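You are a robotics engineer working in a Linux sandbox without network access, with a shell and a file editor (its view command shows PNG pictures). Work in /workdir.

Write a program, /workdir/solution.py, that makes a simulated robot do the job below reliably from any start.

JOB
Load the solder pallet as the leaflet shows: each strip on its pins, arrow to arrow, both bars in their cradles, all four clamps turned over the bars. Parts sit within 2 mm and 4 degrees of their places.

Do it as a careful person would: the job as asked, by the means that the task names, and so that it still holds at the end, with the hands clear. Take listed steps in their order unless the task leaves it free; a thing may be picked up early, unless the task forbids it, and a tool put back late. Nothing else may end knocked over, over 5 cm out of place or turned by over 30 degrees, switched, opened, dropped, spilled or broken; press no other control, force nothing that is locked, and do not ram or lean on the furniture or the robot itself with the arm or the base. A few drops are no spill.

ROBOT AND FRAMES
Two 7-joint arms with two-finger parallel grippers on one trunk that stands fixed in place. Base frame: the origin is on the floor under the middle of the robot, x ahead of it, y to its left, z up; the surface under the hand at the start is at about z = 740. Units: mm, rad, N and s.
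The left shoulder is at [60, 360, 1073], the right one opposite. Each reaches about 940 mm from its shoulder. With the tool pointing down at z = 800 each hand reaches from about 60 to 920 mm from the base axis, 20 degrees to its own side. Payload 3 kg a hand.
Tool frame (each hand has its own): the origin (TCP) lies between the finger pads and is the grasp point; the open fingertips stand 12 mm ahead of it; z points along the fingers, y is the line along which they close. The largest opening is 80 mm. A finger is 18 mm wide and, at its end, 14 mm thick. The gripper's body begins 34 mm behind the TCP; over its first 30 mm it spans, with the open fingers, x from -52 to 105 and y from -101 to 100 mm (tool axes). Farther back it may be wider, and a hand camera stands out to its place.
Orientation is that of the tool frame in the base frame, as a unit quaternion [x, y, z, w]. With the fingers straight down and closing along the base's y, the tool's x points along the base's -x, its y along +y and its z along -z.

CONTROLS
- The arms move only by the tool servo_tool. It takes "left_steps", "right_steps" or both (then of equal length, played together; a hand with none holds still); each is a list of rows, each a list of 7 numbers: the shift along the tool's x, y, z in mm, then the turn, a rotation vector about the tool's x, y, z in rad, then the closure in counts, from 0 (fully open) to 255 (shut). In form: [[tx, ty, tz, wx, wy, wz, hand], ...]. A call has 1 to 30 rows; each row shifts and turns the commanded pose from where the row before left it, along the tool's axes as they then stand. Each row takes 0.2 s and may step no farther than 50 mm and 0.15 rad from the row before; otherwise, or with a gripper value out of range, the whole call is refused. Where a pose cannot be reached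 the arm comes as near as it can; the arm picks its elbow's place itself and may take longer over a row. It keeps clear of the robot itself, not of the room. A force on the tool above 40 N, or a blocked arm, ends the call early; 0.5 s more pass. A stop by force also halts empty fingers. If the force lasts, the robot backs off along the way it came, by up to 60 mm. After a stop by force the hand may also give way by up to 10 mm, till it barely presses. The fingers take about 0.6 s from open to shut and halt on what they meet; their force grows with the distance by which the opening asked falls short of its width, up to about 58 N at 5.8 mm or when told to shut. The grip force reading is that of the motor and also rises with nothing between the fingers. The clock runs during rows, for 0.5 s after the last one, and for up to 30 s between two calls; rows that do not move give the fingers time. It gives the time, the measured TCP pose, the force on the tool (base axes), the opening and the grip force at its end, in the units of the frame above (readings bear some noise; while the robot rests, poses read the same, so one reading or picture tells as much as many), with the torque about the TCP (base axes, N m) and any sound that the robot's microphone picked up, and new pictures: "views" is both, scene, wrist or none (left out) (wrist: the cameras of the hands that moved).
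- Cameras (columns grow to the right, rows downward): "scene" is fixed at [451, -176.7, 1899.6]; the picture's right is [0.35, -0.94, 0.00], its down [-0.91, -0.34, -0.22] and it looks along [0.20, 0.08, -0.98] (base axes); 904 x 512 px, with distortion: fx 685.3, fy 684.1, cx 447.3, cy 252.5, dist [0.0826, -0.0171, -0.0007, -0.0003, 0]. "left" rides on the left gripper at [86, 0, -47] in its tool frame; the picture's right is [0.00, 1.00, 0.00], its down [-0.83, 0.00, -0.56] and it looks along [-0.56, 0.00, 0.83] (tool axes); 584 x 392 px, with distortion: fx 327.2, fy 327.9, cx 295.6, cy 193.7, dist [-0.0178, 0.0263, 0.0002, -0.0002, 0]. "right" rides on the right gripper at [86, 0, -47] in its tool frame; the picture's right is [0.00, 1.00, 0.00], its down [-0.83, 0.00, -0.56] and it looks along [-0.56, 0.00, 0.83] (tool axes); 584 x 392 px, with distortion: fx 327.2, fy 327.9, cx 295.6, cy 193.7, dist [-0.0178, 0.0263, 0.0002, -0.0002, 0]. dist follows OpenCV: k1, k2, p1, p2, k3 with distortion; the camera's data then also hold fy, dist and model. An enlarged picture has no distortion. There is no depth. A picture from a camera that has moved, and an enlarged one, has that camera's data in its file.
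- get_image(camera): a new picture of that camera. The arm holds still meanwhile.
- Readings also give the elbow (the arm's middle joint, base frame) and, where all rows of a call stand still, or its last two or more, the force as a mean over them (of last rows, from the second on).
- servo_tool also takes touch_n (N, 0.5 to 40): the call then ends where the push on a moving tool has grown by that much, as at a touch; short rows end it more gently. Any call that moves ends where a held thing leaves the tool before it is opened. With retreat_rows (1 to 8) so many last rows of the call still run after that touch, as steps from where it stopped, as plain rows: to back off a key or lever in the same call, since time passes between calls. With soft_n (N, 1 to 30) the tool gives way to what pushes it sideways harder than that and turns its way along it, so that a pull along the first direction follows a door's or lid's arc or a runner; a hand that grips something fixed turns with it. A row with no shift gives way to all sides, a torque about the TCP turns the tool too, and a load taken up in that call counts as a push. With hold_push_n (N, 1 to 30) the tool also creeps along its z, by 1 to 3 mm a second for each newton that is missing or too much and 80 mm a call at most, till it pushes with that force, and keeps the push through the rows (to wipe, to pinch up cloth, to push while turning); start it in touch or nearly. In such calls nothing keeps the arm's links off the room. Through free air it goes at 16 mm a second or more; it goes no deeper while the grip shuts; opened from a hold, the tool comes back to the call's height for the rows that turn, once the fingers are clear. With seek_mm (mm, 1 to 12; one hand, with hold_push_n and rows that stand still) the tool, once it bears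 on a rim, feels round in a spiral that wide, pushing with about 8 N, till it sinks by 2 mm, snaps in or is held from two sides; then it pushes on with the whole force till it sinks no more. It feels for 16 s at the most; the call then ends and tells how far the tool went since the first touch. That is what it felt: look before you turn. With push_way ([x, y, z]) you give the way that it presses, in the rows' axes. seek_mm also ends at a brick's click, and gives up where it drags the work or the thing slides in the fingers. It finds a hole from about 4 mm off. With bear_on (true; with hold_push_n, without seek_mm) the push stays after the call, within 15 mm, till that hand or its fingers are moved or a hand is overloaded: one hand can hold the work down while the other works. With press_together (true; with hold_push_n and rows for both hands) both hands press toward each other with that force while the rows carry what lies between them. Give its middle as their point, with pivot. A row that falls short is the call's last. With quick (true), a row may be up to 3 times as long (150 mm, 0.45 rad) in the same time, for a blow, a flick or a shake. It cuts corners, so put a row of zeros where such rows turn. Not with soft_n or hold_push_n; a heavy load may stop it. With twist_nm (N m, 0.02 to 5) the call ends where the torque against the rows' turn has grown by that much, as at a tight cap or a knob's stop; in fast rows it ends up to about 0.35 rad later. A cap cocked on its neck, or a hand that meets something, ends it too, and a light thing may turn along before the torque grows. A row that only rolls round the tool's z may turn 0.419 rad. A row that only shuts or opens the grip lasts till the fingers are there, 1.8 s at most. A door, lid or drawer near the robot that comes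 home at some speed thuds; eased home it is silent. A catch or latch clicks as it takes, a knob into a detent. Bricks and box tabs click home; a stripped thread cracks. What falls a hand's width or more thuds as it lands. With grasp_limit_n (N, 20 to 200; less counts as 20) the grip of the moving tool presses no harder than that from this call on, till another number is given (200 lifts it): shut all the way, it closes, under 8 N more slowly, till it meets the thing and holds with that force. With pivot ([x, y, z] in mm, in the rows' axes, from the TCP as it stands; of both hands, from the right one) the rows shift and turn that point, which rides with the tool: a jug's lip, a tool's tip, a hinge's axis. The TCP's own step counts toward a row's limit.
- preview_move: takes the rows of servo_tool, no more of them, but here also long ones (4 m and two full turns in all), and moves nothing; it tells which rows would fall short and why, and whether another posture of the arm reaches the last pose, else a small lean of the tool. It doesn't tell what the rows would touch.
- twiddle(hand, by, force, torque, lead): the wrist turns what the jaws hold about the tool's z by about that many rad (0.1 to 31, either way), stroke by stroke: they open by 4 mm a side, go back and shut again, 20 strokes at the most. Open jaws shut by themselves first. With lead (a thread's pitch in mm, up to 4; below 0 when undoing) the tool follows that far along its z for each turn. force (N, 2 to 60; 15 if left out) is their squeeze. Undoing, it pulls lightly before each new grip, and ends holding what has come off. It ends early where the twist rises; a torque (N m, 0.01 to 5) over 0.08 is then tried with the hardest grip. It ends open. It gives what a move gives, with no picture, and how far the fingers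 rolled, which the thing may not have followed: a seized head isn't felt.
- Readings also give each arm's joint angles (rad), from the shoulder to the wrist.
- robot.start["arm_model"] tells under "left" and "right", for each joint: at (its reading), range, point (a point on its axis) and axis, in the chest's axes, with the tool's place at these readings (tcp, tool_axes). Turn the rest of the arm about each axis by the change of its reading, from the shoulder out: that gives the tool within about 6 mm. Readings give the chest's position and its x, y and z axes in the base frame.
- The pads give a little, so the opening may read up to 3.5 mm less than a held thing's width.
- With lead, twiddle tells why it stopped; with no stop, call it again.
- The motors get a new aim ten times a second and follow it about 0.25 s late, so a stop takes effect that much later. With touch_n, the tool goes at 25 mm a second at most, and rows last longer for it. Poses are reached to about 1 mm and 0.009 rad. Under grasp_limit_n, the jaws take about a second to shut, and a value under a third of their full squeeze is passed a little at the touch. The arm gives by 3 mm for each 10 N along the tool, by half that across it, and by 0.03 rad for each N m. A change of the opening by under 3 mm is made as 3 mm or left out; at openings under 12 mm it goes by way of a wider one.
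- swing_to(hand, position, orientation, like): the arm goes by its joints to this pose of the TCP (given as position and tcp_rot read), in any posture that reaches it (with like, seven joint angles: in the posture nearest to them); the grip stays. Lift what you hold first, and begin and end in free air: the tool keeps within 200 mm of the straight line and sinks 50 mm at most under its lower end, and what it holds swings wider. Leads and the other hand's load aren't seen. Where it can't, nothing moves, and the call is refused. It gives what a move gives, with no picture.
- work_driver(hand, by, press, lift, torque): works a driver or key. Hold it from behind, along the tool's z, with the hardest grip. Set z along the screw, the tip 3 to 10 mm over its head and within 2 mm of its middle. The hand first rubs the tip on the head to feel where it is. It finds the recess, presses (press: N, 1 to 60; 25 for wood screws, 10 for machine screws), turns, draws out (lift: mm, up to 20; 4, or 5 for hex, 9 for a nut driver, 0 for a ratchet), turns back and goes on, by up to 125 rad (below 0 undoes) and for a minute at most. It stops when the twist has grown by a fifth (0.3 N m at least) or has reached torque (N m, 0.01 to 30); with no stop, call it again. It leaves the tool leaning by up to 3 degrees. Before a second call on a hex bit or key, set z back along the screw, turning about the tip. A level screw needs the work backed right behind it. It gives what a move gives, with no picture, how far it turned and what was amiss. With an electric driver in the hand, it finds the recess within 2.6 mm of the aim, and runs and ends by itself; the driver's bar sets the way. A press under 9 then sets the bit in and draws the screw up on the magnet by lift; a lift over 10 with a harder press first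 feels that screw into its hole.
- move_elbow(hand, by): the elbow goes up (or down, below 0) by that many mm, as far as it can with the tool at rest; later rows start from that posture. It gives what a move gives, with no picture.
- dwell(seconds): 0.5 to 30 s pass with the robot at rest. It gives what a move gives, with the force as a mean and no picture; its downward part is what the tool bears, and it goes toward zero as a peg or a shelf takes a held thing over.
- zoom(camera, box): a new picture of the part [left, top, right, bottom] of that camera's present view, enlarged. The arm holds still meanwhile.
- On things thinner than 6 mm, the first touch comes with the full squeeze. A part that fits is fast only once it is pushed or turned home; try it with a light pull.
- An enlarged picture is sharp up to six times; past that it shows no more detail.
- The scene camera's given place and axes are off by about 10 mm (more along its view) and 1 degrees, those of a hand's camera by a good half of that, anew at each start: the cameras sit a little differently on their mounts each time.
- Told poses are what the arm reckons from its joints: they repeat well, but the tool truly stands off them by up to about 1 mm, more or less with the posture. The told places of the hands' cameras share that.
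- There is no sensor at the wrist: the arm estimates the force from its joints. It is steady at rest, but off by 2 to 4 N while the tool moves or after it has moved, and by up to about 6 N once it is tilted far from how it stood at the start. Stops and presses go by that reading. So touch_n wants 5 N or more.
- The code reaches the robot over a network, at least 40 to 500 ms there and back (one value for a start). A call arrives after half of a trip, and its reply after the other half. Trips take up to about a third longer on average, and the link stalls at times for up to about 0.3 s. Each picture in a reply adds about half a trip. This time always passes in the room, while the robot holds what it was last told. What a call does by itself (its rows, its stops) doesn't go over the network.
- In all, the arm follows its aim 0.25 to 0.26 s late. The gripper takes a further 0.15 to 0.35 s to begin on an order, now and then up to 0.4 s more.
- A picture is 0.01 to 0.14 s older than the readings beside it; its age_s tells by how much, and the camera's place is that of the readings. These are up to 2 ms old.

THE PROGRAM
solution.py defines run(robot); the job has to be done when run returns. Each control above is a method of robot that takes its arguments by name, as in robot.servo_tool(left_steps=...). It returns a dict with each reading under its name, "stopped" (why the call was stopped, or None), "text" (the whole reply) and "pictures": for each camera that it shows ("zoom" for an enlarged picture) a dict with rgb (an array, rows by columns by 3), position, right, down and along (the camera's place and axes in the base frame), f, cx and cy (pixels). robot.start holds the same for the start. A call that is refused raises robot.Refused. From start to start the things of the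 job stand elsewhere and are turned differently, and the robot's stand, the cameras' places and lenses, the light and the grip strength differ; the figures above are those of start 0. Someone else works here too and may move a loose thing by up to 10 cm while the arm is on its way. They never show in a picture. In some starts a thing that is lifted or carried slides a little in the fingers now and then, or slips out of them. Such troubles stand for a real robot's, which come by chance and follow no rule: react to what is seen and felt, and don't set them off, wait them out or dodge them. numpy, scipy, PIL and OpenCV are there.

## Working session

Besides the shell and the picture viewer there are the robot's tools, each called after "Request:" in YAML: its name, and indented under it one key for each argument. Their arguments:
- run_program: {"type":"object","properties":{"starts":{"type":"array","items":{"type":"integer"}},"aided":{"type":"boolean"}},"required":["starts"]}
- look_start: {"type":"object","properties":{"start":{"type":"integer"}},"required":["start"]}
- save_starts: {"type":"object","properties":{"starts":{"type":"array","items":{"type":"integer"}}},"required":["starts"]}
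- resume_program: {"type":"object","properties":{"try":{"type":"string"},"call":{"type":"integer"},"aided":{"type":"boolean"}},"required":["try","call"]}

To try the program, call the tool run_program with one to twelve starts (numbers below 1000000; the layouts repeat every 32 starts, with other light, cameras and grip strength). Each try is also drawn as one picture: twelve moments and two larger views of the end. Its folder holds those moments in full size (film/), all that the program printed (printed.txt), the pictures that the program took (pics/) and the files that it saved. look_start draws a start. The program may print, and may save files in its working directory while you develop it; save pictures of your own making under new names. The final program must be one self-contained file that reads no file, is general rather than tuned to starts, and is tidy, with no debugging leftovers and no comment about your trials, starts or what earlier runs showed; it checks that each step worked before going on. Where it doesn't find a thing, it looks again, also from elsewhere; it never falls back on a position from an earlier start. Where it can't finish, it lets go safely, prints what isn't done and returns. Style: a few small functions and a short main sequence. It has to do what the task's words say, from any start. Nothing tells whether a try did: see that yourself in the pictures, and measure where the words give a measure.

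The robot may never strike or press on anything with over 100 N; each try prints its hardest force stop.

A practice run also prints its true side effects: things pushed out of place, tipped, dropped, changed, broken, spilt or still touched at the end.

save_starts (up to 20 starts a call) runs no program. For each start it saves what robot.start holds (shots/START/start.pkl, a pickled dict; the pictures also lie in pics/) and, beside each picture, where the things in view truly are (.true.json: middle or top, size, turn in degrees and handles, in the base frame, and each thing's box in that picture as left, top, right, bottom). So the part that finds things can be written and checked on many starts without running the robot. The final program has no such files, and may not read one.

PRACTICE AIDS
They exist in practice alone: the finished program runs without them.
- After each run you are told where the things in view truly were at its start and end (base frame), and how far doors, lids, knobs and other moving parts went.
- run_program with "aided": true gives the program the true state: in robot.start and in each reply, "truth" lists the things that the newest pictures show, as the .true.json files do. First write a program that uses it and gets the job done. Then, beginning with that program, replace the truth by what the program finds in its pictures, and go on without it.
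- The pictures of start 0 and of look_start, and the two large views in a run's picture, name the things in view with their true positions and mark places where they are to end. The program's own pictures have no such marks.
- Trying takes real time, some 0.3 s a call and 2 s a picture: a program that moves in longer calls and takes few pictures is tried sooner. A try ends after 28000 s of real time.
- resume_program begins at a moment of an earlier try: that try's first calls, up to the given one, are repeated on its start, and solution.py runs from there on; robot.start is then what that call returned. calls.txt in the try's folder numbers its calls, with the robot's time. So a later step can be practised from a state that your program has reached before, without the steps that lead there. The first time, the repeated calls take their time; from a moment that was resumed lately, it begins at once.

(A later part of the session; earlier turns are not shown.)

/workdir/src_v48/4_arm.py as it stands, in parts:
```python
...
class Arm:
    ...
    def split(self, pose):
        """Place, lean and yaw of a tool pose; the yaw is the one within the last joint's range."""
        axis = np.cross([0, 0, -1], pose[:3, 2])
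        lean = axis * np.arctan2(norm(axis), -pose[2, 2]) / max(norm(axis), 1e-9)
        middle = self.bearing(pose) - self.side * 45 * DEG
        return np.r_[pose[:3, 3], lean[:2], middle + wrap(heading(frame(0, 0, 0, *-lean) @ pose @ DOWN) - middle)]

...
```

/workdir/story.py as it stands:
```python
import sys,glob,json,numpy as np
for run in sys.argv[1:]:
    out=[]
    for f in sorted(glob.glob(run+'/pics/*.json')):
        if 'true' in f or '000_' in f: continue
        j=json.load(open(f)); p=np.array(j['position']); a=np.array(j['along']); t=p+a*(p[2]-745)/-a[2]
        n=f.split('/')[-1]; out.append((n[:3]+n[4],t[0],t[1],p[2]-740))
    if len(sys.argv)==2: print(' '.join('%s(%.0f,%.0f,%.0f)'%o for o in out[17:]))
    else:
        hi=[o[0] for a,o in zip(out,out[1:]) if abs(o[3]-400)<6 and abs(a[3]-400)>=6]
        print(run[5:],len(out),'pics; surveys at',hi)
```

View /workdir/pics/t6.png

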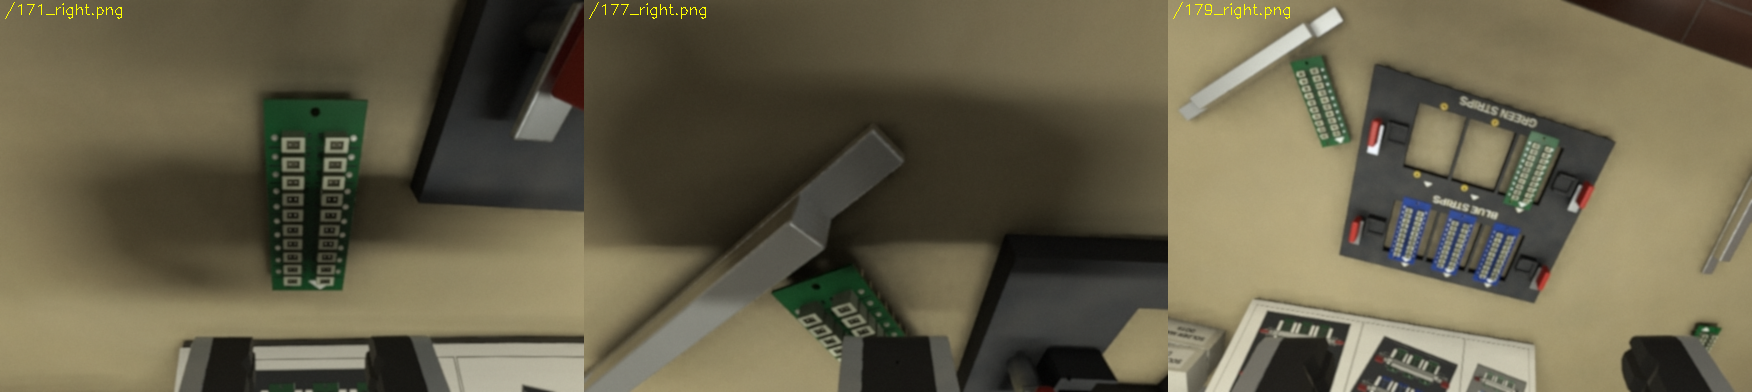

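Request:
run_program:
  starts: [556,557,558,559,560,561,562,563,564,565,566,567]

```text
start 556: the program ran to its end; ended at 721 s after 298 calls; force stops 0; side effects: none; picture: runs/054_start556/film.png
truly, at the start (base frame, mm): green socket strip middle [538.0, -97.0, 748.0], turned -161.0 degrees; green socket strip middle [801.0, -588.0, 748.0], turned 31.0 degrees; green socket strip middle [703.0, -45.0, 748.0], turned 93.0 degrees; blue socket strip middle [530.0, -326.0, 748.0], turned -77.0 degrees; blue socket strip middle [827.0, 20.0, 748.0], turned 37.0 degrees; blue socket strip middle [609.0, -545.0, 748.0], turned 61.0 degrees; hold-down bar middle [698.0, 204.0, 749.0], turned 69.0 degrees; hold-down bar middle [721.0, -415.0, 749.0], turned -11.0 degrees; front right turn clamp middle [658.0, -339.0, 774.0], turned to 0.0 degrees (shut 0.0, open 90.0); front left turn clamp middle [658.0, -101.0, 774.0], turned to 0.0 degrees (shut 0.0, open 90.0); black solder pallet middle [715.0, -220.0, 752.0], turned -90.0 degrees; back right turn clamp middle [778.0, -339.0, 774.0], turned to 0.0 degrees (shut 0.0, open 90.0); back left turn clamp middle [778.0, -101.0, 774.0], turned to 0.0 degrees (shut 0.0, open 90.0)
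truly, at the end (base frame, mm): green socket strip middle [653.0, -221.0, 751.0], turned -89.0 degrees; green socket strip middle [654.0, -279.0, 751.0], turned -89.0 degrees; green socket strip middle [653.0, -163.0, 751.0], turned -89.0 degrees; blue socket strip middle [772.0, -162.0, 751.0], turned -89.0 degrees; blue socket strip middle [774.0, -278.0, 751.0], turned -89.0 degrees; blue socket strip middle [773.0, -220.0, 751.0], turned -89.0 degrees; hold-down bar middle [653.0, -221.0, 769.0], turned 91.0 degrees; hold-down bar middle [773.0, -219.0, 769.0], turned -89.0 degrees; front right turn clamp middle [655.0, -338.0, 774.0], turned to 90.0 degrees (shut 0.0, open 90.0)
truly, parts that move: front right turn clamp turns from 0 (shut) to 90 (open) degrees: 0 at the start, 0 to 90 on the way, 90 at the end; front left turn clamp turns from 0 (shut) to 90 (open) degrees: 0 at the start, 0 to 90 on the way, 90 at the end; back right turn clamp turns from 0 (shut) to 90 (open) degrees: 0 at the start, 0 to 90 on the way, 90 at the end; back left turn clamp turns from 0 (shut) to 90 (open) degrees: 0 at the start, 0 to 90 on the way, 90 at the end
The pallet is loaded and clamped.

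start 557: the program ran to its end; ended at 649 s after 293 calls; force stops 0; side effects: none; picture: runs/054_start557/film.png
truly, at the start (base frame, mm): green socket strip middle [646.0, 84.0, 748.0], turned 164.0 degrees; green socket strip middle [669.0, -358.0, 748.0], turned -146.0 degrees; green socket strip middle [725.0, 215.0, 748.0], turned -80.0 degrees; blue socket strip middle [507.0, -530.0, 748.0], turned -98.0 degrees; blue socket strip middle [530.0, 83.0, 748.0], turned -46.0 degrees; blue socket strip middle [768.0, -350.0, 748.0], turned 16.0 degrees; hold-down bar middle [627.0, 256.0, 749.0], turned 101.0 degrees; hold-down bar middle [724.0, -458.0, 749.0], turned -10.0 degrees; front right turn clamp middle [608.0, -239.0, 774.0], turned to 0.0 degrees (shut 0.0, open 90.0); back right turn clamp middle [728.0, -239.0, 774.0], turned to 0.0 degrees (shut 0.0, open 90.0); black solder pallet middle [665.0, -120.0, 752.0], turned -90.0 degrees; front left turn clamp middle [608.0, -1.0, 774.0], turned to 0.0 degrees (shut 0.0, open 90.0); back left turn clamp middle [728.0, -1.0, 774.0], turned to 0.0 degrees (shut 0.0, open 90.0); leaflet middle [938.0, -108.0, 873.0], turned -89.0 degrees
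truly, at the end (base frame, mm): green socket strip middle [605.0, -63.0, 751.0], turned -90.0 degrees; green socket strip middle [604.0, -120.0, 751.0], turned -90.0 degrees; green socket strip middle [604.0, -178.0, 751.0], turned -90.0 degrees; blue socket strip middle [725.0, -179.0, 751.0], turned -90.0 degrees; blue socket strip middle [725.0, -63.0, 751.0], turned -91.0 degrees; blue socket strip middle [725.0, -121.0, 751.0], turned -90.0 degrees; hold-down bar middle [605.0, -120.0, 769.0], turned 90.0 degrees; hold-down bar middle [725.0, -121.0, 769.0], turned -90.0 degrees; front right turn clamp middle [604.0, -237.0, 774.0], turned to 90.0 degrees (shut 0.0, open 90.0)
truly, parts that move: front right turn clamp turns from 0 (shut) to 90 (open) degrees: 0 at the start, 0 to 90 on the way, 90 at the end; back right turn clamp turns from 0 (shut) to 90 (open) degrees: 0 at the start, 0 to 90 on the way, 90 at the end; front left turn clamp turns from 0 (shut) to 90 (open) degrees: 0 at the start, 0 to 90 on the way, 90 at the end; back left turn clamp turns from 0 (shut) to 90 (open) degrees: 0 at the start, 0 to 90 on the way, 90 at the end
The pallet is loaded and clamped.

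start 558: the program ran to its end; ended at 613 s after 288 calls; force stops 0; side effects: none; picture: runs/054_start558/film.png
truly, at the start (base frame, mm): green socket strip middle [764.0, 201.0, 748.0], turned -97.0 degrees; green socket strip middle [780.0, -525.0, 748.0], turned -128.0 degrees; green socket strip middle [769.0, -30.0, 748.0], turned 105.0 degrees; blue socket strip middle [627.0, -510.0, 748.0], turned 95.0 degrees; blue socket strip middle [691.0, 83.0, 748.0], turned 172.0 degrees; blue socket strip middle [481.0, -436.0, 748.0], turned -162.0 degrees; hold-down bar middle [510.0, -119.0, 749.0], turned 88.0 degrees; hold-down bar middle [610.0, -698.0, 749.0], turned -99.0 degrees; front right turn clamp middle [608.0, -389.0, 774.0], turned to 0.0 degrees (shut 0.0, open 90.0); black solder pallet middle [665.0, -270.0, 752.0], turned -90.0 degrees; back right turn clamp middle [728.0, -389.0, 774.0], turned to 0.0 degrees (shut 0.0, open 90.0); front left turn clamp middle [608.0, -151.0, 774.0], turned to 0.0 degrees (shut 0.0, open 90.0); back left turn clamp middle [728.0, -151.0, 774.0], turned to 0.0 degrees (shut 0.0, open 90.0); leaflet middle [980.0, -314.0, 873.0], turned -92.0 degrees
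truly, at the end (base frame, mm): green socket strip middle [604.0, -328.0, 751.0], turned -90.0 degrees; green socket strip middle [604.0, -270.0, 751.0], turned -90.0 degrees; green socket strip middle [604.0, -211.0, 751.0], turned -90.0 degrees; blue socket strip middle [724.0, -270.0, 751.0], turned -90.0 degrees; blue socket strip middle [724.0, -211.0, 751.0], turned -90.0 degrees; blue socket strip middle [724.0, -327.0, 751.0], turned -90.0 degrees; hold-down bar middle [724.0, -269.0, 769.0], turned 90.0 degrees; hold-down bar middle [604.0, -270.0, 769.0], turned -90.0 degrees; front right turn clamp middle [604.0, -386.0, 774.0], turned to 90.0 degrees (shut 0.0, open 90.0); sealed lead carton middle [742.0, 666.0, 1000.0], turned -87.0 degrees; back right turn clamp middle [724.0, -386.0, 774.0], turned to 90.0 degrees (shut 0.0, open 90.0); black solder pallet middle [664.0, -269.0, 752.0], turned -90.0 degrees
truly, parts that move: front right turn clamp turns from 0 (shut) to 90 (open) degrees: 0 at the start, 0 to 90 on the way, 90 at the end; back right turn clamp turns from 0 (shut) to 90 (open) degrees: 0 at the start, 0 to 90 on the way, 90 at the end; front left turn clamp turns from 0 (shut) to 90 (open) degrees: 0 at the start, 0 to 90 on the way, 90 at the end; back left turn clamp turns from 0 (shut) to 90 (open) degrees: 0 at the start, 0 to 90 on the way, 90 at the end
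The pallet is loaded and clamped.

start 559: the program ran to its end; ended at 616 s after 286 calls; force stops 0; side effects: none; picture: runs/054_start559/film.png
truly, at the start (base frame, mm): green socket strip middle [706.0, 111.0, 748.0], turned 101.0 degrees; green socket strip middle [824.0, -280.0, 748.0], turned -128.0 degrees; green socket strip middle [665.0, 223.0, 748.0], turned -178.0 degrees; blue socket strip middle [544.0, -151.0, 748.0], turned -177.0 degrees; blue socket strip middle [844.0, 147.0, 748.0], turned 28.0 degrees; blue socket strip middle [753.0, -453.0, 748.0], turned 175.0 degrees; hold-down bar middle [610.0, 399.0, 749.0], turned 91.0 degrees; hold-down bar middle [620.0, -391.0, 749.0], turned 52.0 degrees; front right turn clamp middle [658.0, -189.0, 774.0], turned to 0.0 degrees (shut 0.0, open 90.0); front left turn clamp middle [658.0, 49.0, 774.0], turned to 0.0 degrees (shut 0.0, open 90.0); black solder pallet middle [715.0, -70.0, 752.0], turned -90.0 degrees; back right turn clamp middle [778.0, -189.0, 774.0], turned to 0.0 degrees (shut 0.0, open 90.0); back left turn clamp middle [778.0, 49.0, 774.0], turned to 0.0 degrees (shut 0.0, open 90.0)
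truly, at the end (base frame, mm): green socket strip middle [654.0, -13.0, 751.0], turned -89.0 degrees; green socket strip middle [655.0, -71.0, 751.0], turned -89.0 degrees; green socket strip middle [656.0, -129.0, 751.0], turned -89.0 degrees; blue socket strip middle [774.0, -10.0, 751.0], turned -89.0 degrees; blue socket strip middle [776.0, -127.0, 751.0], turned -89.0 degrees; blue socket strip middle [775.0, -68.0, 751.0], turned -89.0 degrees; hold-down bar middle [655.0, -71.0, 769.0], turned 91.0 degrees; hold-down bar middle [774.0, -69.0, 769.0], turned 91.0 degrees
truly, parts that move: front right turn clamp turns from 0 (shut) to 90 (open) degrees: 0 at the start, 0 to 90 on the way, 90 at the end; front left turn clamp turns from 0 (shut) to 90 (open) degrees: 0 at the start, 0 to 90 on the way, 90 at the end; back right turn clamp turns from 0 (shut) to 90 (open) degrees: 0 at the start, 0 to 90 on the way, 90 at the end; back left turn clamp turns from 0 (shut) to 90 (open) degrees: 0 at the start, 0 to 90 on the way, 90 at the end
The pallet is loaded and clamped.

start 560: the program ran to its end; ended at 625 s after 273 calls; force stops 0; side effects: none; picture: runs/054_start560/film.png
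truly, at the start (base frame, mm): green socket strip middle [514.0, 32.0, 748.0], turned 104.0 degrees; green socket strip middle [688.0, -398.0, 748.0], turned -128.0 degrees; green socket strip middle [717.0, 184.0, 748.0], turned -162.0 degrees; blue socket strip middle [421.0, -146.0, 748.0], turned -5.0 degrees; blue socket strip middle [732.0, 41.0, 748.0], turned 45.0 degrees; blue socket strip middle [573.0, -460.0, 748.0], turned 85.0 degrees; hold-down bar middle [607.0, 108.0, 749.0], turned -88.0 degrees; hold-down bar middle [691.0, -598.0, 749.0], turned 2.0 degrees; front right turn clamp middle [558.0, -289.0, 774.0], turned to 0.0 degrees (shut 0.0, open 90.0); back right turn clamp middle [678.0, -289.0, 774.0], turned to 0.0 degrees (shut 0.0, open 90.0); black solder pallet middle [615.0, -170.0, 752.0], turned -90.0 degrees; front left turn clamp middle [558.0, -51.0, 774.0], turned to 0.0 degrees (shut 0.0, open 90.0); back left turn clamp middle [678.0, -51.0, 774.0], turned to 0.0 degrees (shut 0.0, open 90.0); leaflet middle [926.0, -167.0, 873.0], turned -90.0 degrees
truly, at the end (base frame, mm): green socket strip middle [548.0, -112.0, 751.0], turned -90.0 degrees; green socket strip middle [548.0, -170.0, 751.0], turned -90.0 degrees; green socket strip middle [549.0, -228.0, 751.0], turned -90.0 degrees; blue socket strip middle [669.0, -169.0, 751.0], turned -90.0 degrees; blue socket strip middle [669.0, -111.0, 751.0], turned -90.0 degrees; blue socket strip middle [669.0, -227.0, 751.0], turned -90.0 degrees; hold-down bar middle [669.0, -169.0, 769.0], turned -90.0 degrees; hold-down bar middle [548.0, -170.0, 769.0], turned 90.0 degrees; front right turn clamp middle [549.0, -286.0, 774.0], turned to 90.0 degrees (shut 0.0,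 open 90.0); back right turn clamp middle [669.0, -286.0, 774.0], turned to 90.0 degrees (shut 0.0, open 90.0)
truly, parts that move: front right turn clamp turns from 0 (shut) to 90 (open) degrees: 0 at the start, 0 to 90 on the way, 90 at the end; back right turn clamp turns from 0 (shut) to 90 (open) degrees: 0 at the start, 0 to 90 on the way, 90 at the end; front left turn clamp turns from 0 (shut) to 90 (open) degrees: 0 at the start, 0 to 90 on the way, 90 at the end; back left turn clamp turns from 0 (shut) to 90 (open) degrees: 0 at the start, 0 to 88.2 on the way, 88.2 at the end
The pallet is loaded and clamped.

start 561: the program ran to its end; ended at 701 s after 317 calls; force stops 0; side effects: none; picture: runs/054_start561/film.png
truly, at the start (base frame, mm): green socket strip middle [556.0, 65.0, 748.0], turned 40.0 degrees; green socket strip middle [749.0, -500.0, 748.0], turned 112.0 degrees; green socket strip middle [806.0, 29.0, 748.0], turned 64.0 degrees; blue socket strip middle [928.0, -506.0, 748.0], turned -35.0 degrees; blue socket strip middle [704.0, 216.0, 748.0], turned -33.0 degrees; blue socket strip middle [736.0, -390.0, 748.0], turned -59.0 degrees; hold-down bar middle [875.0, 144.0, 749.0], turned 164.0 degrees; hold-down bar middle [668.0, -611.0, 749.0], turned -12.0 degrees; front right turn clamp middle [658.0, -289.0, 774.0], turned to 0.0 degrees (shut 0.0, open 90.0); back right turn clamp middle [778.0, -289.0, 774.0], turned to 0.0 degrees (shut 0.0, open 90.0); black solder pallet middle [715.0, -170.0, 752.0], turned -90.0 degrees; front left turn clamp middle [658.0, -51.0, 774.0], turned to 0.0 degrees (shut 0.0, open 90.0); back left turn clamp middle [778.0, -51.0, 774.0], turned to 0.0 degrees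 (shut 0.0, open 90.0); leaflet middle [1003.0, -137.0, 873.0], turned -101.0 degrees
truly, at the end (base frame, mm): green socket strip middle [653.0, -113.0, 751.0], turned -91.0 degrees; green socket strip middle [653.0, -171.0, 751.0], turned -91.0 degrees; green socket strip middle [652.0, -229.0, 751.0], turned -91.0 degrees; blue socket strip middle [772.0, -230.0, 751.0], turned -91.0 degrees; blue socket strip middle [772.0, -173.0, 751.0], turned -91.0 degrees; blue socket strip middle [773.0, -114.0, 751.0], turned -91.0 degrees; hold-down bar middle [652.0, -171.0, 769.0], turned 89.0 degrees; hold-down bar middle [772.0, -173.0, 769.0], turned -91.0 degrees; front right turn clamp middle [651.0, -287.0, 774.0], turned to 90.0 degrees (shut 0.0, open 90.0)
truly, parts that move: front right turn clamp turns from 0 (shut) to 90 (open) degrees: 0 at the start, 0 to 90 on the way, 90 at the end; back right turn clamp turns from 0 (shut) to 90 (open) degrees: 0 at the start, 0 to 90 on the way, 90 at the end; front left turn clamp turns from 0 (shut) to 90 (open) degrees: 0 at the start, 0 to 90 on the way, 90 at the end; back left turn clamp turns from 0 (shut) to 90 (open) degrees: 0 at the start, 0 to 90 on the way, 90 at the end
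The pallet is loaded and clamped.

start 562: the program ran to its end; ended at 473 s after 236 calls; force stops 0; side effects: none; picture: runs/054_start562/film.png
truly, at the start (base frame, mm): green socket strip middle [624.0, -69.0, 748.0], turned -127.0 degrees; green socket strip middle [852.0, -524.0, 748.0], turned 11.0 degrees; green socket strip middle [607.0, 79.0, 748.0], turned -63.0 degrees; blue socket strip middle [568.0, -590.0, 748.0], turned 162.0 degrees; blue socket strip middle [729.0, -53.0, 748.0], turned 19.0 degrees; blue socket strip middle [707.0, -503.0, 748.0], turned -131.0 degrees; hold-down bar middle [487.0, -5.0, 749.0], turned -105.0 degrees; hold-down bar middle [738.0, -686.0, 749.0], turned 8.0 degrees; front left turn clamp middle [608.0, -151.0, 774.0], turned to 0.0 degrees (shut 0.0, open 90.0); back left turn clamp middle [728.0, -151.0, 774.0], turned to 0.0 degrees (shut 0.0, open 90.0); front right turn clamp middle [608.0, -389.0, 774.0], turned to 0.0 degrees (shut 0.0, open 90.0)
truly, at the end (base frame, mm): green socket strip middle [602.0, -213.0, 751.0], turned -89.0 degrees; green socket strip middle [603.0, -329.0, 751.0], turned -89.0 degrees; green socket strip middle [602.0, -271.0, 751.0], turned -89.0 degrees; blue socket strip middle [723.0, -328.0, 751.0], turned -89.0 degrees; blue socket strip middle [722.0, -212.0, 751.0], turned -89.0 degrees; blue socket strip middle [723.0, -270.0, 751.0], turned -89.0 degrees; hold-down bar middle [723.0, -270.0, 769.0], turned -89.0 degrees; hold-down bar middle [603.0, -272.0, 769.0], turned 91.0 degrees; front right turn clamp middle [604.0, -388.0, 774.0], turned to 90.0 degrees (shut 0.0, open 90.0); sealed lead carton middle [742.0, 666.0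, 1000.0], turned -87.0 degrees; back right turn clamp middle [724.0, -386.0, 774.0], turned to 90.0 degrees (shut 0.0, open 90.0); black solder pallet middle [662.0, -271.0, 752.0], turned -89.0 degrees; front left turn clamp middle [601.0, -155.0, 774.0], turned to 90.0 degrees (shut 0.0, open 90.0)
truly, parts that move: front left turn clamp turns from 0 (shut) to 90 (open) degrees: 0 at the start, 0 to 90 on the way, 90 at the end; back left turn clamp turns from 0 (shut) to 90 (open) degrees: 0 at the start, 0 to 90 on the way, 90 at the end; front right turn clamp turns from 0 (shut) to 90 (open) degrees: 0 at the start, 0 to 90 on the way, 90 at the end; back right turn clamp turns from 0 (shut) to 90 (open) degrees: 0 at the start, 0 to 90 on the way, 90 at the end
The pallet is loaded and clamped.

start 563: the program ran to its end; ended at 486 s after 238 calls; force stops 0; side effects: none; picture: runs/054_start563/film.png
truly, at the start (base frame, mm): green socket strip middle [502.0, -217.0, 748.0], turned -172.0 degrees; green socket strip middle [638.0, -532.0, 748.0], turned 166.0 degrees; green socket strip middle [637.0, -31.0, 748.0], turned 97.0 degrees; blue socket strip middle [571.0, -508.0, 748.0], turned 176.0 degrees; blue socket strip middle [488.0, -80.0, 748.0], turned -2.0 degrees; blue socket strip middle [492.0, -344.0, 748.0], turned -11.0 degrees; hold-down bar middle [606.0, 182.0, 749.0], turned -162.0 degrees; hold-down bar middle [835.0, -580.0, 749.0], turned -168.0 degrees; front right turn clamp middle [608.0, -389.0, 774.0], turned to 0.0 degrees (shut 0.0, open 90.0); black solder pallet middle [665.0, -270.0, 752.0], turned -90.0 degrees; front left turn clamp middle [608.0, -151.0, 774.0], turned to 0.0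 degrees (shut 0.0, open 90.0); back right turn clamp middle [728.0, -389.0, 774.0], turned to 0.0 degrees (shut 0.0, open 90.0); back left turn clamp middle [728.0, -151.0, 774.0], turned to 0.0 degrees (shut 0.0, open 90.0)
truly, at the end (base frame, mm): green socket strip middle [604.0, -210.0, 751.0], turned -91.0 degrees; green socket strip middle [603.0, -326.0, 751.0], turned -91.0 degrees; green socket strip middle [603.0, -268.0, 751.0], turned -91.0 degrees; blue socket strip middle [724.0, -270.0, 751.0], turned -91.0 degrees; blue socket strip middle [723.0, -328.0, 751.0], turned -91.0 degrees; blue socket strip middle [724.0, -212.0, 751.0], turned -91.0 degrees; hold-down bar middle [604.0, -268.0, 769.0], turned -91.0 degrees; hold-down bar middle [723.0, -269.0, 769.0], turned -91.0 degrees; front right turn clamp middle [602.0, -384.0, 774.0], turned to 90.0 degrees (shut 0.0, open 90.0); sealed lead carton middle [742.0, 666.0, 1000.0], turned -87.0 degrees; back right turn clamp middle [722.0, -386.0, 774.0], turned to 90.0 degrees (shut 0.0, open 90.0); black solder pallet middle [663.0, -269.0, 752.0], turned -91.0 degrees
truly, parts that move: front right turn clamp turns from 0 (shut) to 90 (open) degrees: 0 at the start, 0 to 90 on the way, 90 at the end; front left turn clamp turns from 0 (shut) to 90 (open) degrees: 0 at the start, 0 to 90 on the way, 90 at the end; back right turn clamp turns from 0 (shut) to 90 (open) degrees: 0 at the start, 0 to 90 on the way, 90 at the end; back left turn clamp turns from 0 (shut) to 90 (open) degrees: 0 at the start, 0 to 90 on the way, 90 at the end
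The pallet is loaded and clamped.

start 564: the program ran to its end; ended at 756 s after 288 calls; force stops 0; side effects: none; picture: runs/054_start564/film.png
truly, at the start (base frame, mm): green socket strip middle [752.0, 296.0, 748.0], turned -19.0 degrees; green socket strip middle [804.0, -422.0, 748.0], turned -165.0 degrees; green socket strip middle [583.0, 100.0, 748.0], turned -109.0 degrees; blue socket strip middle [738.0, -391.0, 748.0], turned 179.0 degrees; blue socket strip middle [740.0, 67.0, 748.0], turned -99.0 degrees; blue socket strip middle [500.0, -212.0, 748.0], turned 3.0 degrees; hold-down bar middle [831.0, 17.0, 749.0], turned -84.0 degrees; hold-down bar middle [614.0, -501.0, 749.0], turned -39.0 degrees; front right turn clamp middle [608.0, -239.0, 774.0], turned to 0.0 degrees (shut 0.0, open 90.0); front left turn clamp middle [608.0, -1.0, 774.0], turned to 0.0 degrees (shut 0.0, open 90.0); black solder pallet middle [665.0, -120.0, 752.0], turned -90.0 degrees; back right turn clamp middle [728.0, -239.0, 774.0], turned to 0.0 degrees (shut 0.0, open 90.0); back left turn clamp middle [728.0, -1.0, 774.0], turned to 0.0 degrees (shut 0.0, open 90.0)
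truly, at the end (base frame, mm): green socket strip middle [603.0, -178.0, 751.0], turned -91.0 degrees; green socket strip middle [604.0, -119.0, 751.0], turned -90.0 degrees; green socket strip middle [604.0, -61.0, 751.0], turned -91.0 degrees; blue socket strip middle [723.0, -178.0, 751.0], turned -91.0 degrees; blue socket strip middle [724.0, -63.0, 751.0], turned -91.0 degrees; blue socket strip middle [724.0, -121.0, 751.0], turned -91.0 degrees; hold-down bar middle [604.0, -120.0, 769.0], turned -91.0 degrees; hold-down bar middle [723.0, -120.0, 769.0], turned -91.0 degrees; front right turn clamp middle [602.0, -236.0, 774.0], turned to 90.0 degrees (shut 0.0, open 90.0)
truly, parts that move: front right turn clamp turns from 0 (shut) to 90 (open) degrees: 0 at the start, 0 to 90 on the way, 90 at the end; front left turn clamp turns from 0 (shut) to 90 (open) degrees: 0 at the start, 0 to 90 on the way, 90 at the end; back right turn clamp turns from 0 (shut) to 90 (open) degrees: 0 at the start, 0 to 90 on the way, 90 at the end; back left turn clamp turns from 0 (shut) to 90 (open) degrees: 0 at the start, 0 to 90 on the way, 90 at the end
The pallet is loaded and clamped.

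start 565: the program ran to its end; ended at 581 s after 252 calls; force stops 0; side effects: none; picture: runs/054_start565/film.png
truly, at the start (base frame, mm): green socket strip middle [508.0, 204.0, 748.0], turned -47.0 degrees; green socket strip middle [690.0, -305.0, 748.0], turned -45.0 degrees; green socket strip middle [803.0, 305.0, 748.0], turned 171.0 degrees; blue socket strip middle [521.0, -263.0, 748.0], turned 82.0 degrees; blue socket strip middle [656.0, 171.0, 748.0], turned 91.0 degrees; blue socket strip middle [510.0, -365.0, 748.0], turned 110.0 degrees; hold-down bar middle [564.0, 314.0, 749.0], turned 11.0 degrees; hold-down bar middle [629.0, -465.0, 749.0], turned -117.0 degrees; front left turn clamp middle [608.0, 49.0, 774.0], turned to 0.0 degrees (shut 0.0, open 90.0); front right turn clamp middle [608.0, -189.0, 774.0], turned to 0.0 degrees (shut 0.0, open 90.0); black solder pallet middle [665.0, -70.0, 752.0], turned -90.0 degrees; back left turn clamp middle [728.0, 49.0, 774.0], turned to 0.0 degrees (shut 0.0, open 90.0); back right turn clamp middle [728.0, -189.0, 774.0], turned to 0.0 degrees (shut 0.0, open 90.0)
truly, at the end (base frame, mm): green socket strip middle [604.0, -14.0, 751.0], turned -90.0 degrees; green socket strip middle [605.0, -72.0, 751.0], turned -90.0 degrees; green socket strip middle [605.0, -130.0, 751.0], turned -90.0 degrees; blue socket strip middle [724.0, -71.0, 751.0], turned -90.0 degrees; blue socket strip middle [725.0, -13.0, 751.0], turned -90.0 degrees; blue socket strip middle [725.0, -129.0, 751.0], turned -90.0 degrees; hold-down bar middle [605.0, -72.0, 769.0], turned 90.0 degrees; hold-down bar middle [725.0, -71.0, 769.0], turned -90.0 degrees; front right turn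 clamp middle [605.0, -188.0, 774.0], turned to 90.0 degrees (shut 0.0, open 90.0)
truly, parts that move: front left turn clamp turns from 0 (shut) to 90 (open) degrees: 0 at the start, 0 to 90 on the way, 90 at the end; front right turn clamp turns from 0 (shut) to 90 (open) degrees: 0 at the start, 0 to 90 on the way, 90 at the end; back left turn clamp turns from 0 (shut) to 90 (open) degrees: 0 at the start, 0 to 90 on the way, 90 at the end; back right turn clamp turns from 0 (shut) to 90 (open) degrees: 0 at the start, 0 to 90 on the way, 90 at the end
The pallet is loaded and clamped.

start 566: the program ran to its end; ended at 585 s after 254 calls; force stops 0; side effects: none; picture: runs/054_start566/film.png
truly, at the start (base frame, mm): green socket strip middle [479.0, 40.0, 748.0], turned -178.0 degrees; green socket strip middle [815.0, -349.0, 748.0], turned -125.0 degrees; green socket strip middle [680.0, 321.0, 748.0], turned 54.0 degrees; blue socket strip middle [645.0, -535.0, 748.0], turned 72.0 degrees; blue socket strip middle [634.0, 182.0, 748.0], turned -172.0 degrees; blue socket strip middle [607.0, -339.0, 748.0], turned -62.0 degrees; hold-down bar middle [531.0, 151.0, 749.0], turned -90.0 degrees; hold-down bar middle [649.0, -460.0, 749.0], turned -3.0 degrees; front left turn clamp middle [608.0, -1.0, 774.0], turned to 0.0 degrees (shut 0.0, open 90.0); front right turn clamp middle [608.0, -239.0, 774.0], turned to 0.0 degrees (shut 0.0, open 90.0); black solder pallet middle [665.0, -120.0, 752.0], turned -90.0 degrees; back left turn clamp middle [728.0, -1.0, 774.0], turned to 0.0 degrees (shut 0.0, open 90.0); back right turn clamp middle [728.0, -239.0, 774.0], turned to 0.0 degrees (shut 0.0, open 90.0)
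truly, at the end (base frame, mm): green socket strip middle [605.0, -60.0, 751.0], turned -90.0 degrees; green socket strip middle [604.0, -118.0, 751.0], turned -90.0 degrees; green socket strip middle [604.0, -177.0, 751.0], turned -90.0 degrees; blue socket strip middle [724.0, -178.0, 751.0], turned -91.0 degrees; blue socket strip middle [725.0, -61.0, 751.0], turned -91.0 degrees; blue socket strip middle [725.0, -120.0, 751.0], turned -90.0 degrees; hold-down bar middle [724.0, -120.0, 769.0], turned -91.0 degrees; hold-down bar middle [605.0, -119.0, 769.0], turned -90.0 degrees; front right turn clamp middle [603.0, -235.0, 774.0], turned to 90.0 degrees (shut 0.0, open 90.0)
truly, parts that move: front left turn clamp turns from 0 (shut) to 90 (open) degrees: 0 at the start, 0 to 90 on the way, 90 at the end; front right turn clamp turns from 0 (shut) to 90 (open) degrees: 0 at the start, 0 to 90 on the way, 90 at the end; back left turn clamp turns from 0 (shut) to 90 (open) degrees: 0 at the start, 0 to 90 on the way, 90 at the end; back right turn clamp turns from 0 (shut) to 90 (open) degrees: 0 at the start, 0 to 90 on the way, 90 at the end
The pallet is loaded and clamped.

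start 567: the program ran to its end; ended at 522 s after 249 calls; force stops 0; side effects: none; picture: runs/054_start567/film.png
truly, at the start (base frame, mm): green socket strip middle [489.0, 106.0, 748.0], turned -12.0 degrees; green socket strip middle [688.0, -399.0, 748.0], turned 163.0 degrees; green socket strip middle [741.0, 70.0, 748.0], turned -72.0 degrees; blue socket strip middle [557.0, -404.0, 748.0], turned -115.0 degrees; blue socket strip middle [588.0, 51.0, 748.0], turned -117.0 degrees; blue socket strip middle [503.0, -155.0, 748.0], turned 6.0 degrees; hold-down bar middle [585.0, 269.0, 749.0], turned -173.0 degrees; hold-down bar middle [811.0, -551.0, 749.0], turned -162.0 degrees; front right turn clamp middle [608.0, -289.0, 774.0], turned to 0.0 degrees (shut 0.0, open 90.0); front left turn clamp middle [608.0, -51.0, 774.0], turned to 0.0 degrees (shut 0.0, open 90.0); black solder pallet middle [665.0, -170.0, 752.0], turned -90.0 degrees; back right turn clamp middle [728.0, -289.0, 774.0], turned to 0.0 degrees (shut 0.0, open 90.0); back left turn clamp middle [728.0, -51.0, 774.0], turned to 0.0 degrees (shut 0.0, open 90.0); leaflet middle [930.0, -210.0, 873.0], turned -98.0 degrees
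truly, at the end (base frame, mm): green socket strip middle [604.0, -227.0, 751.0], turned -90.0 degrees; green socket strip middle [604.0, -169.0, 751.0], turned -90.0 degrees; green socket strip middle [604.0, -111.0, 751.0], turned -90.0 degrees; blue socket strip middle [724.0, -228.0, 751.0], turned -90.0 degrees; blue socket strip middle [724.0, -112.0, 751.0], turned -90.0 degrees; blue socket strip middle [724.0, -170.0, 751.0], turned -90.0 degrees; hold-down bar middle [604.0, -169.0, 769.0], turned -90.0 degrees; hold-down bar middle [724.0, -170.0, 769.0], turned -90.0 degrees; front right turn clamp middle [603.0, -285.0, 774.0], turned to 90.0 degrees (shut 0.0, open 90.0)
truly, parts that move: front right turn clamp turns from 0 (shut) to 90 (open) degrees: 0 at the start, 0 to 90 on the way, 90 at the end; front left turn clamp turns from 0 (shut) to 90 (open) degrees: 0 at the start, 0 to 90 on the way, 90 at the end; back right turn clamp turns from 0 (shut) to 90 (open) degrees: 0 at the start, 0 to 90 on the way, 90 at the end; back left turn clamp turns from 0 (shut) to 90 (open) degrees: 0 at the start, 0 to 90 on the way, 90 at the end
The pallet is loaded and clamped.
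```

```bash
cd /workdir && cmp solution.py final_v52.py && echo same && ls runs | tail -5 && python story.py runs/054_* 2>&1 | tail -80
```

```text
same
054_start563
054_start564
054_start565
054_start566
054_start567
054_start556 78 pics; surveys at ['055r', '247r']
054_start557 84 pics; surveys at ['052r', '157r', '254r']
054_start558 78 pics; surveys at ['052r', '128r']
054_start559 73 pics; surveys at ['052r']
054_start560 78 pics; surveys at ['053r', '107r']
054_start561 84 pics; surveys at ['052r', '163r']
054_start562 67 pics; surveys at ['052r']
054_start563 68 pics; surveys at ['051r']
054_start564 79 pics; surveys at ['057r', '164r']
054_start565 67 pics; surveys at ['054r']
054_start566 68 pics; surveys at ['054r']
054_start567 67 pics; surveys at ['052r']
```

```bash
cd /workdir && cat events.py | head -60; ls runs/054_* | head -30
```

```text
# for every re-survey in a run: the last close picture before it and the overview that follows
import sys,glob,json,numpy as np,cv2
ims=[]
for run in sys.argv[1:]:
    P=[]
    for f in sorted(glob.glob(run+'/pics/*.json')):
        if 'true' in f or '/000_' in f: continue
        P.append((f[:-5]+'.png',json.load(open(f))['position'][2]-740))
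    hi=[k for k in range(1,len(P)) if abs(P[k][1]-400)<6 and abs(P[k-1][1]-400)>=6][1:]
    print(run[9:],len(hi),end='; ')
    for k in hi:
        j=max(i for i in range(k) if abs(P[i][1]-380)<6)
        for i in (j-1,j):
            im=cv2.resize(cv2.imread(P[i][0]),(292,196),interpolation=cv2.INTER_AREA); cv2.putText(im,'%s %s'%(run[14:],P[i][0].split('/')[-1][:3]),(4,14),0,0.5,(0,255,255),1); ims.append(im)
while len(ims)%4: ims.append(ims[0]*0)
cv2.imwrite('pics/t6.png',np.vstack([np.hstack(ims[i:i+4]) for i in range(0,len(ims),4)]))
runs/054_start556:
calls.txt
film
film.png
pics
printed.txt
solution.py

runs/054_start557:
calls.txt
film
film.png
pics
printed.txt
solution.py

runs/054_start558:
calls.txt
film
film.png
pics
printed.txt
solution.py

runs/054_start559:
calls.txt
film
film.png
pics
printed.txt
```

```bash
cd /workdir && python events.py runs/054_*; echo; for d in runs/054_*; do echo "== $d"; tail -5 $d/printed.txt | cut -c1-300; done
```

```text
start556 1; start557 2; start558 1; start559 0; start560 1; start561 1; start562 0; start563 0; start564 1; start565 0; start566 0; start567 0; 
== runs/054_start556
The pallet is loaded and clamped.
== runs/054_start557
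The pallet is loaded and clamped.
== runs/054_start558
The pallet is loaded and clamped.
== runs/054_start559
The pallet is loaded and clamped.
== runs/054_start560
The pallet is loaded and clamped.
== runs/054_start561
The pallet is loaded and clamped.
== runs/054_start562
The pallet is loaded and clamped.
== runs/054_start563
The pallet is loaded and clamped.
== runs/054_start564
The pallet is loaded and clamped.
== runs/054_start565
The pallet is loaded and clamped.
== runs/054_start566
The pallet is loaded and clamped.
== runs/054_start567
The pallet is loaded and clamped.
```

View /workdir/pics/t6.png

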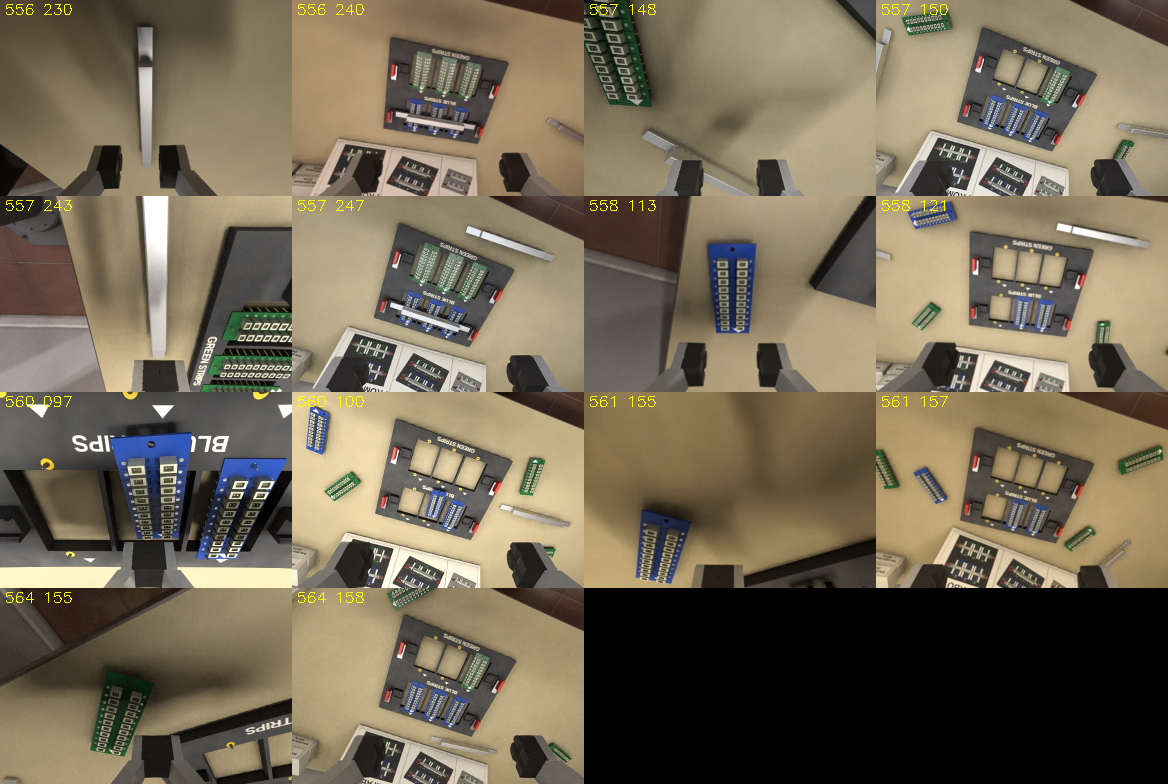

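```bash
cd /workdir && p(){ echo "=== $1"; awk -v a=$2 -v b=$3 '{n=$1+0} n>=a && n<=b' runs/054_start$1/calls.txt | cut -c1-220; }; head -3 runs/054_start556/calls.txt | cut -c1-200; p 556 229 241; p 557 236 248; p 558 112 122; p 560 88 101; p 561 148 158; p 564 148 159
```

```text
1 3.1 s servo_tool
2 4.3 s swing_to
3 7.0 s servo_tool
=== 556
229 570.5 s servo_tool
230 573.3 s servo_tool
231 574.5 s servo_tool
232 575.7 s servo_tool
233 578.7 s servo_tool
234 580.0 s servo_tool
235 581.4 s servo_tool
236 583.4 s servo_tool
237 583.7 s get_image
238 585.9 s servo_tool
239 587.1 s servo_tool
240 588.4 s servo_tool
241 591.2 s servo_tool
=== 557
236 538.0 s servo_tool
237 538.9 s servo_tool
238 541.5 s servo_tool
239 543.5 s servo_tool
240 545.2 s servo_tool
241 545.3 s get_image
242 550.5 s servo_tool
243 550.5 s get_image
244 553.6 s servo_tool
245 553.6 s get_image
246 556.1 s servo_tool
247 556.1 s get_image
248 559.7 s servo_tool
=== 558
112 275.1 s servo_tool
113 275.9 s swing_to
114 280.5 s servo_tool
115 280.6 s get_image
116 283.2 s servo_tool
117 285.9 s servo_tool
118 287.1 s servo_tool
119 288.5 s servo_tool
120 293.3 s servo_tool
121 293.3 s get_image
122 294.8 s servo_tool
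=== 560
88 235.1 s servo_tool
89 235.3 s get_image
90 244.8 s servo_tool
91 245.0 s get_image
92 252.7 s servo_tool
93 253.7 s swing_to
94 258.0 s servo_tool
95 258.2 s get_image
96 264.3 s servo_tool
97 264.5 s get_image
98 270.0 s servo_tool
99 272.7 s servo_tool
100 274.0 s servo_tool
101 275.5 s servo_tool
=== 561
148 366.7 s servo_tool
149 369.4 s servo_tool
150 370.7 s servo_tool
151 372.1 s servo_tool
152 377.4 s servo_tool
153 377.6 s get_image
154 379.1 s servo_tool
155 380.2 s servo_tool
156 381.3 s servo_tool
157 383.9 s servo_tool
158 384.1 s get_image
=== 564
148 395.7 s servo_tool
149 396.1 s get_image
150 398.1 s servo_tool
151 399.5 s servo_tool
152 400.8 s servo_tool
153 403.7 s servo_tool
154 404.1 s get_image
155 406.2 s servo_tool
156 408.4 s servo_tool
157 408.8 s get_image
158 413.5 s servo_tool
159 414.9 s swing_to
```

```bash
cd /workdir && python - <<'E'
import glob,cv2,numpy as np
rows=[]
for s,a,b in [(557,232,247),(560,84,100),(561,143,157),(564,143,158)]:
    fs=[f for f in sorted(glob.glob(f'runs/054_start{s}/pics/*.png')) if a<=int(f.split('/')[-1][:3])<=b][-5:]
    ims=[]
    for f in fs:
        im=cv2.resize(cv2.imread(f),(350,235),interpolation=cv2.INTER_AREA); cv2.putText(im,f'{s} '+f.split('/')[-1][:9],(4,14),0,0.5,(0,255,255),1); ims.append(im)
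    while len(ims)<5: ims.append(ims[0]*0)
    rows.append(np.hstack(ims))
cv2.imwrite('pics/t7.png',np.vstack(rows))
E
```

```text
(no output)
```

View /workdir/pics/t7.png

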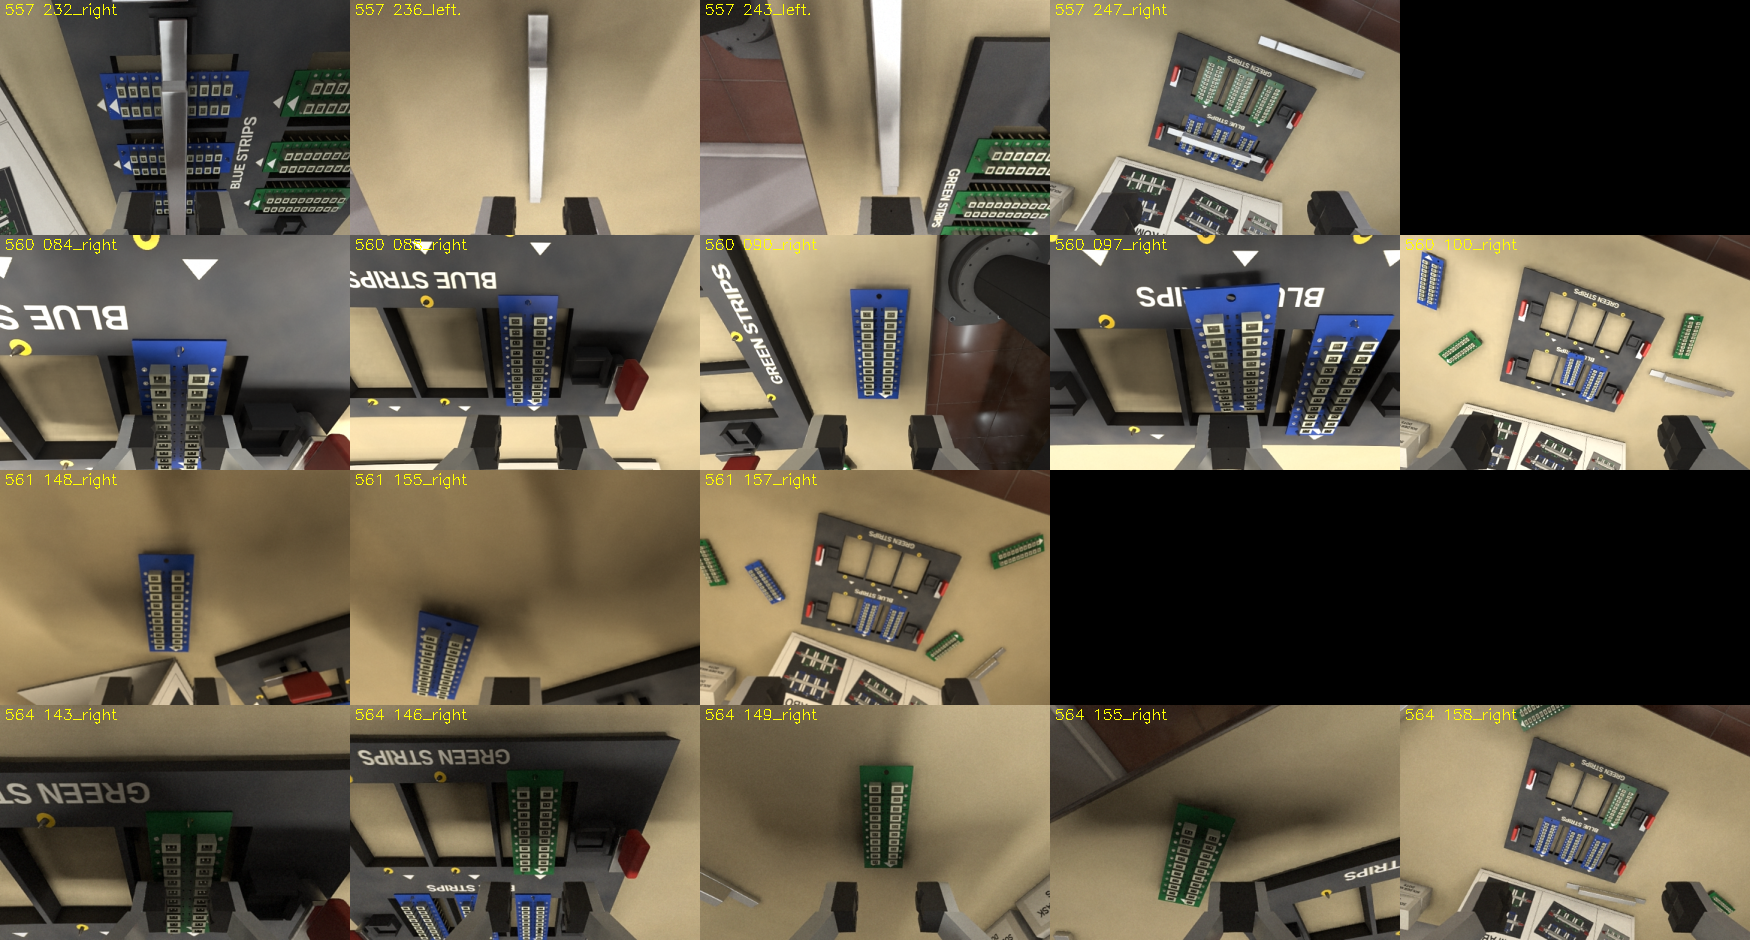

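```bash
cd /workdir && python - <<'E'
import glob,cv2,numpy as np
rows=[]
for s,a,b,last in [(556,200,260,None),(558,100,140,None),(560,100,135,None)]:
    fs=[f for f in sorted(glob.glob(f'runs/054_start{s}/pics/*.png')) if a<=int(f.split('/')[-1][:3])<=b]
    print(s,[f.split('/')[-1][:5] for f in fs])
sel={556:(225,256),558:(110,138),560:(100,125)}
for s,(a,b) in sel.items():
    fs=[f for f in sorted(glob.glob(f'runs/054_start{s}/pics/*.png')) if a<=int(f.split('/')[-1][:3])<=b][:10]
    ims=[]
    for f in fs:
        im=cv2.resize(cv2.imread(f),(350,235),interpolation=cv2.INTER_AREA); cv2.putText(im,f'{s} '+f.split('/')[-1][:9],(4,14),0,0.5,(0,255,255),1); ims.append(im)
    while len(ims)%5: ims.append(ims[0]*0)
    rows+= [np.hstack(ims[i:i+5]) for i in range(0,len(ims),5)]
cv2.imwrite('pics/t8.png',np.vstack(rows))
E
```

```text
556 ['203_r', '205_r', '207_r', '209_r', '211_r', '218_r', '226_r', '230_l', '240_r', '242_r', '244_r', '247_r', '249_r', '254_l', '256_l', '258_l']
558 ['102_r', '107_r', '111_r', '113_r', '121_r', '123_r', '125_r', '128_r', '130_r', '135_l', '138_l']
560 ['100_r', '102_r', '104_r', '107_r', '110_r', '115_l', '118_l', '123_r', '125_r', '132_r']
```

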